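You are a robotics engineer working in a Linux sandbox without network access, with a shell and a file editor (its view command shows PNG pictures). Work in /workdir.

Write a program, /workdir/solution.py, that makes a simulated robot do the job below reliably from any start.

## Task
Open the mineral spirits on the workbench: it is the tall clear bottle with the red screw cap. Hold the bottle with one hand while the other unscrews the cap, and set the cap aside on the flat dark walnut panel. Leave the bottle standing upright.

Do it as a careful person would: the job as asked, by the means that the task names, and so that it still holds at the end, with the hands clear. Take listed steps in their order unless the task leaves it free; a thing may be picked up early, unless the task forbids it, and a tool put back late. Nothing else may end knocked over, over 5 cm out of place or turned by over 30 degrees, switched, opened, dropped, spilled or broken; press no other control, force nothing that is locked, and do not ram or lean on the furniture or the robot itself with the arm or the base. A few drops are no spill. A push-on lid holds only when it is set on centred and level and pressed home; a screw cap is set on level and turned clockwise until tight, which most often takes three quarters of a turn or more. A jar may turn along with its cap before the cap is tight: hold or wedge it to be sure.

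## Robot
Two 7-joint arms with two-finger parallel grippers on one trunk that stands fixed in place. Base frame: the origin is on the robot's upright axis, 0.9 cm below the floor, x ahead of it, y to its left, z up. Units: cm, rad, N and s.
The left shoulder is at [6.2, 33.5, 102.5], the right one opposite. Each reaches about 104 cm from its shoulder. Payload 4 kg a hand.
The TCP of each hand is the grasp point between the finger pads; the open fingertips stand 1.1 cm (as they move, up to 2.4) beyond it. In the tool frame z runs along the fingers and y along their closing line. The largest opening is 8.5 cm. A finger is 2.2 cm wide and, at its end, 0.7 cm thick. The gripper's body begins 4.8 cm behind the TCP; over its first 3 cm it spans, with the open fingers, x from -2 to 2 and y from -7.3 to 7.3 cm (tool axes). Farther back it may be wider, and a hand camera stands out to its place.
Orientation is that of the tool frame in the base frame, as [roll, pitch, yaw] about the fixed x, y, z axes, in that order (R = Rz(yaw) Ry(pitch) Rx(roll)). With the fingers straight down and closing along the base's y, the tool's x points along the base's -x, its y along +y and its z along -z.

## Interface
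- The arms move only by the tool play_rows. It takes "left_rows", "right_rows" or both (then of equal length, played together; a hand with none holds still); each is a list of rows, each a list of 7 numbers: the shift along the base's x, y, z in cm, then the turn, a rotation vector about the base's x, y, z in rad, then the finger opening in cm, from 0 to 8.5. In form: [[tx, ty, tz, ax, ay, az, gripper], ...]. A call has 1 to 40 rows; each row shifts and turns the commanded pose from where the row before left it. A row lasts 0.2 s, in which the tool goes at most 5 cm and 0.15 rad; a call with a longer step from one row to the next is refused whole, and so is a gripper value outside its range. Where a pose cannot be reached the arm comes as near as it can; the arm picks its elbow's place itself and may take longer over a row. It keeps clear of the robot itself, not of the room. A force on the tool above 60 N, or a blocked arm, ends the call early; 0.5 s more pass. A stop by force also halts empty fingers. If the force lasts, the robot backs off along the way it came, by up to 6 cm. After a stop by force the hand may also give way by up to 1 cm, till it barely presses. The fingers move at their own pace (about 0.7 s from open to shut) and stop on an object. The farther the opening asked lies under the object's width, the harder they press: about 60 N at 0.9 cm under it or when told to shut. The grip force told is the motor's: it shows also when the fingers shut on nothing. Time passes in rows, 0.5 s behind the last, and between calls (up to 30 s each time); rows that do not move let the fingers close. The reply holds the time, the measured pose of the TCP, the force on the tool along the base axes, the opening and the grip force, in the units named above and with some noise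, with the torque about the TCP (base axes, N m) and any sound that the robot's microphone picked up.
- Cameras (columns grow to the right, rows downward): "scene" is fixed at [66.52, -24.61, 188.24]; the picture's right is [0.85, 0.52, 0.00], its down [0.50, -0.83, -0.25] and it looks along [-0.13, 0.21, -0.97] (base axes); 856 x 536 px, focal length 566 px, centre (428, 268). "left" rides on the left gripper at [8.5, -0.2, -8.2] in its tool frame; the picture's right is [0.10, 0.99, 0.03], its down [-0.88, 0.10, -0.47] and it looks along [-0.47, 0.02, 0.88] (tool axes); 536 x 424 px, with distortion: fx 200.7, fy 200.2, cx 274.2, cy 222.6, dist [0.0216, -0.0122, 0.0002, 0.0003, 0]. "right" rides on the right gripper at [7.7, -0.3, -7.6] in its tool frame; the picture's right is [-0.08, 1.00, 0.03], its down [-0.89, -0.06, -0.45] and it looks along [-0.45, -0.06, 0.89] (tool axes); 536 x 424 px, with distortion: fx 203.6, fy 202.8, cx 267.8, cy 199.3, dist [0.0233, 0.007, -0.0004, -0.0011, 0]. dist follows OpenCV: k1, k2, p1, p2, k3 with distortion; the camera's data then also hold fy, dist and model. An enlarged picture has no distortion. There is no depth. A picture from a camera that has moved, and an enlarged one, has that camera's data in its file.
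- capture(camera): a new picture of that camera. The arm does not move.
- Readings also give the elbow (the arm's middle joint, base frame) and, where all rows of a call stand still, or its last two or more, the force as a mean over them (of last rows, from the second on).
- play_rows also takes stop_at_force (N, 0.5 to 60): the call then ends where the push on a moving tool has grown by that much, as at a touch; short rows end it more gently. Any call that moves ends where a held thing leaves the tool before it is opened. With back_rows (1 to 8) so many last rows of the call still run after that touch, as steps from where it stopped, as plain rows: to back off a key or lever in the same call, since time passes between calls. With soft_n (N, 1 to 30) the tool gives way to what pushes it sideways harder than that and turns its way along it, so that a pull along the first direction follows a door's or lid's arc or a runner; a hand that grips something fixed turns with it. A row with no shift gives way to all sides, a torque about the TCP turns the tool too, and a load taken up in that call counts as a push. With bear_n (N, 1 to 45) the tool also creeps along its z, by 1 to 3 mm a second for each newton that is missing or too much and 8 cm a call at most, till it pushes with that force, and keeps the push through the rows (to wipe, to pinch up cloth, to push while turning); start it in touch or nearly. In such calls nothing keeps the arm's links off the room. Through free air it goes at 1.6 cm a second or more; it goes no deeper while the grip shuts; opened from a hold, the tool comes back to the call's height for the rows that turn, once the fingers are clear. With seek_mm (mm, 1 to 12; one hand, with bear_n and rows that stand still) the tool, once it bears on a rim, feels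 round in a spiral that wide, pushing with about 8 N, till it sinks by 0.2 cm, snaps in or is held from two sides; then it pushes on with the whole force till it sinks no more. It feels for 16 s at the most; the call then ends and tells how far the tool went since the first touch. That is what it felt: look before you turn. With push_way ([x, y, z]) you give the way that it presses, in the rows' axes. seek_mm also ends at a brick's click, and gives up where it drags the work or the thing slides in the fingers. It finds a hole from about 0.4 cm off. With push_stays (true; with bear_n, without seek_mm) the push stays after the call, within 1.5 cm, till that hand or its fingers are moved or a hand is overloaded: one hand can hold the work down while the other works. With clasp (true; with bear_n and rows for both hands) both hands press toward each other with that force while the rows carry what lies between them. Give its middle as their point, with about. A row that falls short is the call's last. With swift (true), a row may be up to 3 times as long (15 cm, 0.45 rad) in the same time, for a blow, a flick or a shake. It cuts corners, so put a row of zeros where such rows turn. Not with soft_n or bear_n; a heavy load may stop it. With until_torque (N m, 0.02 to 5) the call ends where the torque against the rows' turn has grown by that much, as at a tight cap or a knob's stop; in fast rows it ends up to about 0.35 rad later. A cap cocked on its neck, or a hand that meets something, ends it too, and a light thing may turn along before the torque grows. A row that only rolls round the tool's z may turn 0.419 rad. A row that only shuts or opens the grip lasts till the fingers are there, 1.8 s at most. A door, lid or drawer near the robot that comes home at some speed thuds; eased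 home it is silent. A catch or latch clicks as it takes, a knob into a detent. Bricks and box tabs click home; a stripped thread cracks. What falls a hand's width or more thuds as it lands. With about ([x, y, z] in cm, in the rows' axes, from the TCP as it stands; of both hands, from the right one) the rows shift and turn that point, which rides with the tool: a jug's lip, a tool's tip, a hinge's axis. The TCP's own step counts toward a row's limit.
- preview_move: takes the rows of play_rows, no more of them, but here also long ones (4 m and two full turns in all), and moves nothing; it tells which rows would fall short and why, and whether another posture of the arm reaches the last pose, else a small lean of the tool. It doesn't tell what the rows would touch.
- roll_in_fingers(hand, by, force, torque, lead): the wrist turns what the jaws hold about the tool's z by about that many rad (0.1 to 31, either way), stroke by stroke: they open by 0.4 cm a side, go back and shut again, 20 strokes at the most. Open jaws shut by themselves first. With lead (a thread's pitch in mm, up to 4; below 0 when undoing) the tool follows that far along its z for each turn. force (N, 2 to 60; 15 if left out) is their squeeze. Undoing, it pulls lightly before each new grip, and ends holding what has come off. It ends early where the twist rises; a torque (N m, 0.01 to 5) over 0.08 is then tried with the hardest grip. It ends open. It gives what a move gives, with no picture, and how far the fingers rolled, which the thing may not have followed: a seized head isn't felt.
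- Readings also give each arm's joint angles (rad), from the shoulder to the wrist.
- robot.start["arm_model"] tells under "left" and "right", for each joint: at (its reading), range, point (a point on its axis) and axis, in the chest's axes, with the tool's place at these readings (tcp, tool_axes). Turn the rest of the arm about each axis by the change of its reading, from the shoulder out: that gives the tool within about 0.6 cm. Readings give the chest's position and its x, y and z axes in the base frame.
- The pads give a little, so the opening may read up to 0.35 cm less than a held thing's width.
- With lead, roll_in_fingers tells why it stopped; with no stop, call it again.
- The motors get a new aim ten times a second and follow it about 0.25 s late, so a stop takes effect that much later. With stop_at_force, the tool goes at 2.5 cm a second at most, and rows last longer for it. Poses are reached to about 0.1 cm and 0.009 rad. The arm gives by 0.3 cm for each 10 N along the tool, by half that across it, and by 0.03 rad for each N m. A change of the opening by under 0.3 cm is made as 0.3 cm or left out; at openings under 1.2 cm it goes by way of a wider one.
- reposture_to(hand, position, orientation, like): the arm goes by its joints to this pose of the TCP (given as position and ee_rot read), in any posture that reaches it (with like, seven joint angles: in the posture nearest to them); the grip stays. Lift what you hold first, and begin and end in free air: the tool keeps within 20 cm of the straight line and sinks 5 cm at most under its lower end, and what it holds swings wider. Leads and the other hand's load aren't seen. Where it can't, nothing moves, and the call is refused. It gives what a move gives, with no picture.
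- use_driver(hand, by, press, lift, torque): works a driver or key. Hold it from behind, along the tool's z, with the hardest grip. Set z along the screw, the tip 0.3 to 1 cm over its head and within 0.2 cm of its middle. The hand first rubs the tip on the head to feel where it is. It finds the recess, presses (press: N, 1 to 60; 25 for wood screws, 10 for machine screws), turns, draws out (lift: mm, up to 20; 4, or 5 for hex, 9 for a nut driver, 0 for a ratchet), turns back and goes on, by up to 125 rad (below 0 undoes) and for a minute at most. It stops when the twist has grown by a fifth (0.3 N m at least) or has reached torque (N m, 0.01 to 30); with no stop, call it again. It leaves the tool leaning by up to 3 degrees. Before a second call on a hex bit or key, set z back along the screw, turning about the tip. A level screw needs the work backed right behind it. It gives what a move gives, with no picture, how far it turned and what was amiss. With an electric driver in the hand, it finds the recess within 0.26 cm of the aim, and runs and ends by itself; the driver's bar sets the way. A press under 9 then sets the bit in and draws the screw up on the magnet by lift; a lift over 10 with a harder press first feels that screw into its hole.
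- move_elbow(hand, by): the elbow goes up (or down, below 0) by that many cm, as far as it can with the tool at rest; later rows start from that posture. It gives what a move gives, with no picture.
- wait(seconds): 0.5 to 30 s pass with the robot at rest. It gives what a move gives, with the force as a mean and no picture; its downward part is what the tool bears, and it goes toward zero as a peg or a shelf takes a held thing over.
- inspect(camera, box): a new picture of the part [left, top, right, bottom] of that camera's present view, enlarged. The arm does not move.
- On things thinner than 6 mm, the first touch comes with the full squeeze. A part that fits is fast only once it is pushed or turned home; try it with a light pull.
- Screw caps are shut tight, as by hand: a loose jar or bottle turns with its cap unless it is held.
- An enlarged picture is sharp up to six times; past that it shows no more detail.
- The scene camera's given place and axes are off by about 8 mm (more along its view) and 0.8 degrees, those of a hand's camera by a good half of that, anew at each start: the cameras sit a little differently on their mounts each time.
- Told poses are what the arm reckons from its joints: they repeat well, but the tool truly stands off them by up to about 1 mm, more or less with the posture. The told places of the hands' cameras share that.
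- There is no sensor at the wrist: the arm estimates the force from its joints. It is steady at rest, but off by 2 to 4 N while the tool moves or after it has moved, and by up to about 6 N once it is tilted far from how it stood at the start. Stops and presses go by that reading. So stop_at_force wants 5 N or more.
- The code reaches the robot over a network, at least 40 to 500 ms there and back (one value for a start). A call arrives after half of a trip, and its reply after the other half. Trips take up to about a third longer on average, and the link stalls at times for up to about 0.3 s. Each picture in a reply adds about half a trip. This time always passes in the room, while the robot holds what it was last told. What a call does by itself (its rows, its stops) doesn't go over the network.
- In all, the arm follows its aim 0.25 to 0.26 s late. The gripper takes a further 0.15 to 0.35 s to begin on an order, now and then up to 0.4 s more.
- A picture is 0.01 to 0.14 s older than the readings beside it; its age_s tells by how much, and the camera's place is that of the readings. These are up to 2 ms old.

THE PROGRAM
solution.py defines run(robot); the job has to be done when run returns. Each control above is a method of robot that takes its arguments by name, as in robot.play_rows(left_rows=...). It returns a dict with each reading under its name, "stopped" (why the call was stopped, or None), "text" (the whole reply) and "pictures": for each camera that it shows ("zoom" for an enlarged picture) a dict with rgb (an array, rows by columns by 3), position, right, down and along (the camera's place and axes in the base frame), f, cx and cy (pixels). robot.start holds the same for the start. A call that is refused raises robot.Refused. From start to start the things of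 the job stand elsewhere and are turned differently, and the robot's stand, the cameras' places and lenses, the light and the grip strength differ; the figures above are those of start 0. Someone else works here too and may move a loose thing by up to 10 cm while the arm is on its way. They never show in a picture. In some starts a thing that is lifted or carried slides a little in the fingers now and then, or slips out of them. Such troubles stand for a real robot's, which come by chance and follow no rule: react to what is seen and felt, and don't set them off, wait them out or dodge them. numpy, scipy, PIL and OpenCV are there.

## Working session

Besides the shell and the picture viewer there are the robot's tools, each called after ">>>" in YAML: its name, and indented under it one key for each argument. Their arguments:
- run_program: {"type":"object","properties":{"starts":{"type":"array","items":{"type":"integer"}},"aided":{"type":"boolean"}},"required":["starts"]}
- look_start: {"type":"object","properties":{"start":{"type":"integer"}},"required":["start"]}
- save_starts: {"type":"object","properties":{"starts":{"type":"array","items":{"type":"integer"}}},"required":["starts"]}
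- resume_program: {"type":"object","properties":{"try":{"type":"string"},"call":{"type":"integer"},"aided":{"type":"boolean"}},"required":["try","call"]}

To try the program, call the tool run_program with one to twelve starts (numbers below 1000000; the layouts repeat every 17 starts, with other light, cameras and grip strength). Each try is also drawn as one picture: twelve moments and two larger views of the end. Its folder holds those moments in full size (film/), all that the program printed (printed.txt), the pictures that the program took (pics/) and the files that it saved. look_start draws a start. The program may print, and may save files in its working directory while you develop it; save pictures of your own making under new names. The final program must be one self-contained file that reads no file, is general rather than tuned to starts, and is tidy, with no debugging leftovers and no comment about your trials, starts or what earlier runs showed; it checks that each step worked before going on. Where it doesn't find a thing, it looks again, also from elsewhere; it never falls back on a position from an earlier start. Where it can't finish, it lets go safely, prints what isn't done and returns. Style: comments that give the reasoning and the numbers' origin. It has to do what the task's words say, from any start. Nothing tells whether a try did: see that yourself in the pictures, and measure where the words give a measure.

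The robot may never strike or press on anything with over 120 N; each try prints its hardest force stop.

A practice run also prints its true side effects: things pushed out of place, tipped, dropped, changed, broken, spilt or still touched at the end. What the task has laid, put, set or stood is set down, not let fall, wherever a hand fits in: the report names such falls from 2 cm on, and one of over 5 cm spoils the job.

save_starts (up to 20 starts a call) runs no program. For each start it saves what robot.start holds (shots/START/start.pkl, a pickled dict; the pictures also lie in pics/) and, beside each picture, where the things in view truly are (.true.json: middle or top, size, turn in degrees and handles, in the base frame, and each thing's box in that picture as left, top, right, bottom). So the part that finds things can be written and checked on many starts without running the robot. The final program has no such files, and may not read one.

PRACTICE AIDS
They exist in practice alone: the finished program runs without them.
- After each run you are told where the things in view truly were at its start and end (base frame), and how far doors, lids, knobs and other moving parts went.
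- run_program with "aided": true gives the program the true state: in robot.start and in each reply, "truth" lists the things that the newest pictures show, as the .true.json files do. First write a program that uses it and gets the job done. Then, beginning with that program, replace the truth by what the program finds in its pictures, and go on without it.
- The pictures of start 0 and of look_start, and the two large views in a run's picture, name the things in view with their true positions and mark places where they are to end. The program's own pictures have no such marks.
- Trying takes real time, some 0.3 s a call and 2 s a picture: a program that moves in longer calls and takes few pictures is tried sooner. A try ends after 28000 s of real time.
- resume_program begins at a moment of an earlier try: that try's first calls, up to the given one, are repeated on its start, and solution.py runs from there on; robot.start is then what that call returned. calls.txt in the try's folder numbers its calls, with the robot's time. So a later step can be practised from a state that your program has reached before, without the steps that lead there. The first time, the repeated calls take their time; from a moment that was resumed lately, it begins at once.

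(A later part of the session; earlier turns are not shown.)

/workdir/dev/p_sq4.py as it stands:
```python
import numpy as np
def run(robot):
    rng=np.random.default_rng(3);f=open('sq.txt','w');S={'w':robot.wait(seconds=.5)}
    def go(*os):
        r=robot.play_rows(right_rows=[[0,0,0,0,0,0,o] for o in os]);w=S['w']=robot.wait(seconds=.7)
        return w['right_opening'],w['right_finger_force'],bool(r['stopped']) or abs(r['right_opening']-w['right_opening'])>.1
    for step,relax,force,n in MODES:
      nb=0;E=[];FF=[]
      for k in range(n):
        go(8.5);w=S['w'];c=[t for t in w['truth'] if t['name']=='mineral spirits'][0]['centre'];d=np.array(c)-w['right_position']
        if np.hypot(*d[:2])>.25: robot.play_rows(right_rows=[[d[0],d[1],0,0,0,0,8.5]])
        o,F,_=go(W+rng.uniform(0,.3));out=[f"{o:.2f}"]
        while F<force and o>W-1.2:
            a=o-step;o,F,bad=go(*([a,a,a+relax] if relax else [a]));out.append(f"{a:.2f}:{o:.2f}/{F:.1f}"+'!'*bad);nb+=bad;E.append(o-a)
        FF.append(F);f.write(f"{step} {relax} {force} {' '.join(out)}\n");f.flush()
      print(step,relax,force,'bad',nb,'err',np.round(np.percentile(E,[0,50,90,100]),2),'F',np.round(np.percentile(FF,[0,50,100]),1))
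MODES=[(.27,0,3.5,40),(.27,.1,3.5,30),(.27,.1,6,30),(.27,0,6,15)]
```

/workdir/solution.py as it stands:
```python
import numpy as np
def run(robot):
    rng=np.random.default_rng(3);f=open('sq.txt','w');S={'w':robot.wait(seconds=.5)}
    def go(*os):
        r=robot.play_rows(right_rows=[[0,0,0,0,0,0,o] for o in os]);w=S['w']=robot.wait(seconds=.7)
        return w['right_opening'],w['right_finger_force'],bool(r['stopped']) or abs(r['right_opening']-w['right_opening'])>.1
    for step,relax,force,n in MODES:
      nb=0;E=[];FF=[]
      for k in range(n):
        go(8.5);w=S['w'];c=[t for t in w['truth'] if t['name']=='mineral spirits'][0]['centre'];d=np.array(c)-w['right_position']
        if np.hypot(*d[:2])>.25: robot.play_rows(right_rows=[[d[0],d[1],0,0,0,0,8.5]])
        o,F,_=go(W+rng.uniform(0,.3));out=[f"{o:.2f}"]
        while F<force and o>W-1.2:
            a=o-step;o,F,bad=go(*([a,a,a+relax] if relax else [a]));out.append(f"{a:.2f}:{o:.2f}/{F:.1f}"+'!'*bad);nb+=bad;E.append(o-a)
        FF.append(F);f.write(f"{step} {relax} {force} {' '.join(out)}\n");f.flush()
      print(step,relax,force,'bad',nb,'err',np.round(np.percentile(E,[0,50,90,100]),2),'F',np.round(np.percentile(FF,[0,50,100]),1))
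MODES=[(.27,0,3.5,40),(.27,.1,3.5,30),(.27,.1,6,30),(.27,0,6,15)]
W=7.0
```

>>> resume_program:
  try: "042_start9"
  call: 31
  aided: true

```text
start 9: the program ran to its end; ended at 1931 s after 1495 calls; force stops 0; side effects: white spirit broken; white spirit is still touched; picture: runs/056_start9/film.png
truly, at the start (base frame, cm): mineral spirits middle [64.1, 6.0, 92.8], turned -62.0 degrees; walnut back panel middle [71.3, -17.9, 82.4], turned 79.0 degrees; lid middle [64.1, 6.0, 103.4], turned -8.0 degrees; vice screw bar middle [55.6, 21.7, 85.9], turned to 0.0 degrees (shut 0.0, open 200.0); vice jaw middle [62.5, 20.9, 88.1], slid to 0.0 (shut 0.0, open 7.4)
truly, at the end (base frame, cm): mineral spirits middle [66.8, 8.2, 92.8], turned -77.0 degrees; walnut back panel middle [71.3, -17.9, 82.4], turned 79.0 degrees; lid middle [66.8, 8.2, 103.4], turned -23.0 degrees; vice jaw middle [62.5, 20.9, 88.1], slid to 0.0 (shut 0.0, open 7.4); vice screw bar middle [55.6, 21.7, 85.9], turned to 0.0 degrees (shut 0.0, open 200.0); brush cup middle [81.9, 18.4, 86.3], turned -31.0 degrees; water spray bottle trigger middle [97.1, 17.8, 98.3], turned to -0.0 degrees (shut 0.0, open 20.0); water spray bottle middle [98.4, 15.2, 92.0], turned -63.0 degrees; dowel tin middle [93.2, -13.3, 83.8], turned -46.0 degrees; glue bottle middle [104.1, -1.9, 90.0], turned -146.0 degrees; dowel pin middle [90.3, -23.3, 82.0], turned 16.0 degrees
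truly, parts that move: vice screw bar turns from 0 (shut) to 200 (open) degrees: 0 at the start, 0 to 0 on the way, 0 at the end; vice jaw slides from 0 (shut) to 74 (open) mm: 0 at the start, 0 to 0 on the way, 0 at the end; water spray bottle trigger turns from 0 (shut) to 20 (open) degrees: -0 at the start, -0 to -0 on the way, -0 at the end
0.27 0 3.5 bad 9 err [-0.05 -0.01  0.07  0.31] F [ 3.6  6.1 11.9]
0.27 0.1 3.5 bad 0 err [-0.05 -0.01  0.07  0.19] F [ 3.7  5.6 12.1]
0.27 0.1 6 bad 1 err [-0.05 -0.01  0.03  0.19] F [ 2.3  5.4 11.3]
0.27 0 6 bad 2 err [-0.05 -0.01  0.05  0.19] F [ 3.   5.6 13. ]
```

```bash
cd /workdir; f=runs/056_start9/sq.txt; head -10 $f; echo ...; grep -n '!' $f | head -20
```

```text
0.27 0 3.5 7.04 6.77:6.80/4.7
0.27 0 3.5 7.08 6.81:6.84/4.2
0.27 0 3.5 7.24 6.97:6.92/0.3 6.65:6.68/9.1
0.27 0 3.5 7.24 6.97:6.96/0.8 6.69:6.76/6.6
0.27 0 3.5 7.04 6.77:6.80/4.6
0.27 0 3.5 7.20 6.93:6.92/1.3 6.65:6.68/10.1
0.27 0 3.5 7.12 6.85:6.88/2.7 6.61:6.68/2.0! 6.41:6.48/10.6
0.27 0 3.5 7.04 6.77:6.76/1.6 6.49:6.48/8.9
0.27 0 3.5 7.24 6.97:6.92/0.1 6.65:6.68/3.0 6.41:6.56/1.0! 6.29:6.32/9.8!
0.27 0 3.5 7.12 6.85:6.80/0.0 6.53:6.52/2.1 6.25:6.32/10.8
...
7:0.27 0 3.5 7.12 6.85:6.88/2.7 6.61:6.68/2.0! 6.41:6.48/10.6
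9:0.27 0 3.5 7.24 6.97:6.92/0.1 6.65:6.68/3.0 6.41:6.56/1.0! 6.29:6.32/9.8!
11:0.27 0 3.5 7.20 6.93:6.88/0.1 6.61:6.60/0.3 6.33:6.44/3.4! 6.17:6.24/11.9
17:0.27 0 3.5 7.08 6.81:6.80/0.6 6.53:6.52/2.1 6.25:6.36/3.7!
25:0.27 0 3.5 7.32 7.05:7.00/0.3 6.73:6.72/0.1 6.45:6.44/1.5 6.17:6.28/5.4!
27:0.27 0 3.5 7.20 6.93:6.92/0.0 6.65:6.60/0.0 6.33:6.36/2.0 6.09:6.20/4.0!
31:0.27 0 3.5 7.12 6.85:6.84/0.1 6.57:6.52/0.1 6.25:6.28/3.1 6.01:6.32/0.1! 6.05:6.12/5.6
40:0.27 0 3.5 7.12 6.85:6.80/0.0 6.53:6.52/0.0 6.25:6.24/1.0 5.97:6.08/5.5!
80:0.27 0.1 6 7.32 7.05:7.00/0.0 6.73:6.72/0.1 6.45:6.40/0.3 6.13:6.12/0.1 5.85:5.84/1.3 5.57:5.76/4.4!
105:0.27 0 6 7.00 6.73:6.72/0.0 6.45:6.40/0.1 6.13:6.12/0.0 5.85:5.84/1.3 5.57:5.56/13.0!
111:0.27 0 6 7.32 7.05:7.00/0.0 6.73:6.72/0.1 6.45:6.40/0.1 6.13:6.12/0.0 5.85:5.84/1.3 5.57:5.76/12.5!
```

```bash
cd /workdir; sed -i 's/\[a,a,a+relax\] if relax else \[a\]/[a]*ROWS+[a+relax]/' dev/p_sq4.py; (cat dev/p_sq4.py; echo "W=7.0;ROWS=1;MODES=[(.27,.1,3.5,50),(.27,.1,7,50)]") > solution.py
```

```text
(no output)
```

>>> resume_program:
  try: "042_start9"
  call: 31
  aided: true

```text
start 9: the program ran to its end; ended at 1577 s after 1206 calls; force stops 0; side effects: white spirit broken; white spirit is still touched; picture: runs/057_start9/film.png
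truly, at the start (base frame, cm): mineral spirits middle [64.1, 6.0, 92.8], turned -62.0 degrees; walnut back panel middle [71.3, -17.9, 82.4], turned 79.0 degrees; lid middle [64.1, 6.0, 103.4], turned -8.0 degrees; vice screw bar middle [55.6, 21.7, 85.9], turned to 0.0 degrees (shut 0.0, open 200.0); vice jaw middle [62.5, 20.9, 88.1], slid to 0.0 (shut 0.0, open 7.4)
truly, at the end (base frame, cm): mineral spirits middle [66.6, 7.7, 92.8], turned -77.0 degrees; walnut back panel middle [71.3, -17.9, 82.4], turned 79.0 degrees; lid middle [66.6, 7.7, 103.4], turned -23.0 degrees; vice jaw middle [62.5, 20.9, 88.1], slid to 0.0 (shut 0.0, open 7.4); vice screw bar middle [55.6, 21.7, 85.9], turned to 0.0 degrees (shut 0.0, open 200.0); brush cup middle [81.9, 18.4, 86.3], turned -31.0 degrees; water spray bottle trigger middle [97.1, 17.8, 98.3], turned to -0.0 degrees (shut 0.0, open 20.0); water spray bottle middle [98.4, 15.2, 92.0], turned -63.0 degrees; dowel tin middle [93.2, -13.3, 83.8], turned -46.0 degrees; glue bottle middle [104.1, -1.9, 90.0], turned -146.0 degrees; dowel pin middle [90.3, -23.3, 82.0], turned 16.0 degrees
truly, parts that move: vice screw bar turns from 0 (shut) to 200 (open) degrees: 0 at the start, 0 to 0 on the way, 0 at the end; vice jaw slides from 0 (shut) to 74 (open) mm: 0 at the start, 0 to 0 on the way, 0 at the end; water spray bottle trigger turns from 0 (shut) to 20 (open) degrees: -0 at the start, -0 to -0 on the way, -0 at the end
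0.27 0.1 3.5 bad 0 err [-0.05 -0.01  0.07  0.19] F [ 3.5  6.8 12.8]
0.27 0.1 7 bad 1 err [-0.05 -0.01  0.07  0.23] F [ 8.7 11.4 15.2]
```

```bash
cd /workdir; f=runs/057_start9/sq.txt; sed -n '5,9p;51,58p' $f; echo ...; grep -n '!' $f | head -20;  (cat dev/p_sq4.py; echo "W=7.8;ROWS=1;MODES=[(.27,.1,3.5,50),(.27,.1,9,40)]") > solution.py
```

```text
0.27 0.1 3.5 7.04 6.77:6.80/5.0
0.27 0.1 3.5 7.20 6.93:6.92/1.5 6.65:6.68/9.8
0.27 0.1 3.5 7.12 6.85:6.88/2.6 6.61:6.64/11.5
0.27 0.1 3.5 7.04 6.77:6.80/4.3
0.27 0.1 3.5 7.20 6.93:6.92/2.0 6.65:6.68/9.4
0.27 0.1 7 7.12 6.85:6.84/0.0 6.57:6.52/0.0 6.25:6.28/2.2 6.01:6.20/2.1 5.93:5.96/11.2
0.27 0.1 7 7.04 6.77:6.72/0.0 6.45:6.44/0.0 6.17:6.16/2.0 5.89:5.96/11.7
0.27 0.1 7 7.24 6.97:6.92/0.1 6.65:6.64/0.1 6.37:6.32/0.1 6.05:6.12/4.8 5.85:5.92/13.1
0.27 0.1 7 7.08 6.81:6.80/0.0 6.53:6.48/0.6 6.21:6.20/0.6 5.93:5.96/9.5
0.27 0.1 7 7.32 7.05:7.04/0.1 6.77:6.72/0.1 6.45:6.44/0.1 6.17:6.16/2.4 5.89:6.08/3.3 5.81:5.88/11.7
0.27 0.1 7 7.12 6.85:6.84/0.0 6.57:6.52/0.2 6.25:6.24/0.8 5.97:6.04/5.8 5.77:5.88/11.3
0.27 0.1 7 7.24 6.97:6.92/0.1 6.65:6.64/0.0 6.37:6.32/0.2 6.05:6.08/2.8 5.81:5.88/11.4
0.27 0.1 7 7.12 6.85:6.84/0.2 6.57:6.52/0.0 6.25:6.24/0.1 5.97:6.00/5.6 5.73:5.84/14.3
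...
84:0.27 0.1 7 7.32 7.05:7.04/0.1 6.77:6.72/0.0 6.45:6.44/0.0 6.17:6.12/0.0 5.85:5.92/6.0 5.65:5.88/8.7!
```

>>> resume_program:
  try: "046_start5"
  call: 31
  aided: true

```text
start 5: the program ran to its end; ended at 4530 s after 3373 calls; force stops 0; side effects: white spirit is still touched; picture: runs/058_start5/film.png
truly, at the start (base frame, cm): mineral spirits middle [70.4, 15.5, 103.0], turned 59.0 degrees; walnut back panel middle [83.0, -21.3, 91.5], turned 165.0 degrees; vice screw bar middle [51.1, 28.5, 95.3], turned to -0.0 degrees (shut 0.0, open 200.0); vice jaw middle [58.7, 29.2, 97.7], slid to -0.0 (shut 0.0, open 8.2); lid middle [70.4, 15.5, 114.8], turned 132.0 degrees
truly, at the end (base frame, cm): mineral spirits middle [76.8, 18.0, 103.0], turned 45.0 degrees; walnut back panel middle [83.0, -21.3, 91.5], turned 165.0 degrees; lid middle [76.8, 18.0, 114.8], turned 118.0 degrees; vice jaw middle [58.7, 29.2, 97.7], slid to -0.0 (shut 0.0, open 8.2); brush cup middle [88.6, 38.8, 95.3], turned 63.0 degrees; glue bottle middle [101.8, 22.6, 99.9], turned -100.0 degrees; vice screw bar middle [51.1, 28.5, 95.3], turned to -0.0 degrees (shut 0.0, open 200.0); water spray bottle trigger middle [100.8, 32.9, 109.0], turned to -0.0 degrees (shut 0.0, open 20.0); water spray bottle middle [103.7, 32.0, 102.1], turned -18.0 degrees; dowel tin middle [102.8, -9.0, 93.1], turned 61.0 degrees; large combination wrench middle [116.6, 25.3, 92.4], turned 120.0 degrees; adjustable wrench middle [115.3, 33.2, 91.0], turned -50.0 degrees
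truly, parts that move: vice screw bar turns from 0 (shut) to 200 (open) degrees: -0 at the start, -0 to -0 on the way, -0 at the end; vice jaw slides from 0 (shut) to 82 (open) mm: -0 at the start, -0 to -0 on the way, -0 at the end; water spray bottle trigger turns from 0 (shut) to 20 (open) degrees: -0 at the start, -0 to -0 on the way, -0 at the end
0.27 0.1 3.5 bad 314 err [-0.07  0.27  0.27  0.27] F [3.5 5.3 8.2]
0.27 0.1 9 bad 506 err [-0.13  0.27  0.27  0.27] F [ 8.2 10.6 15.7]
```

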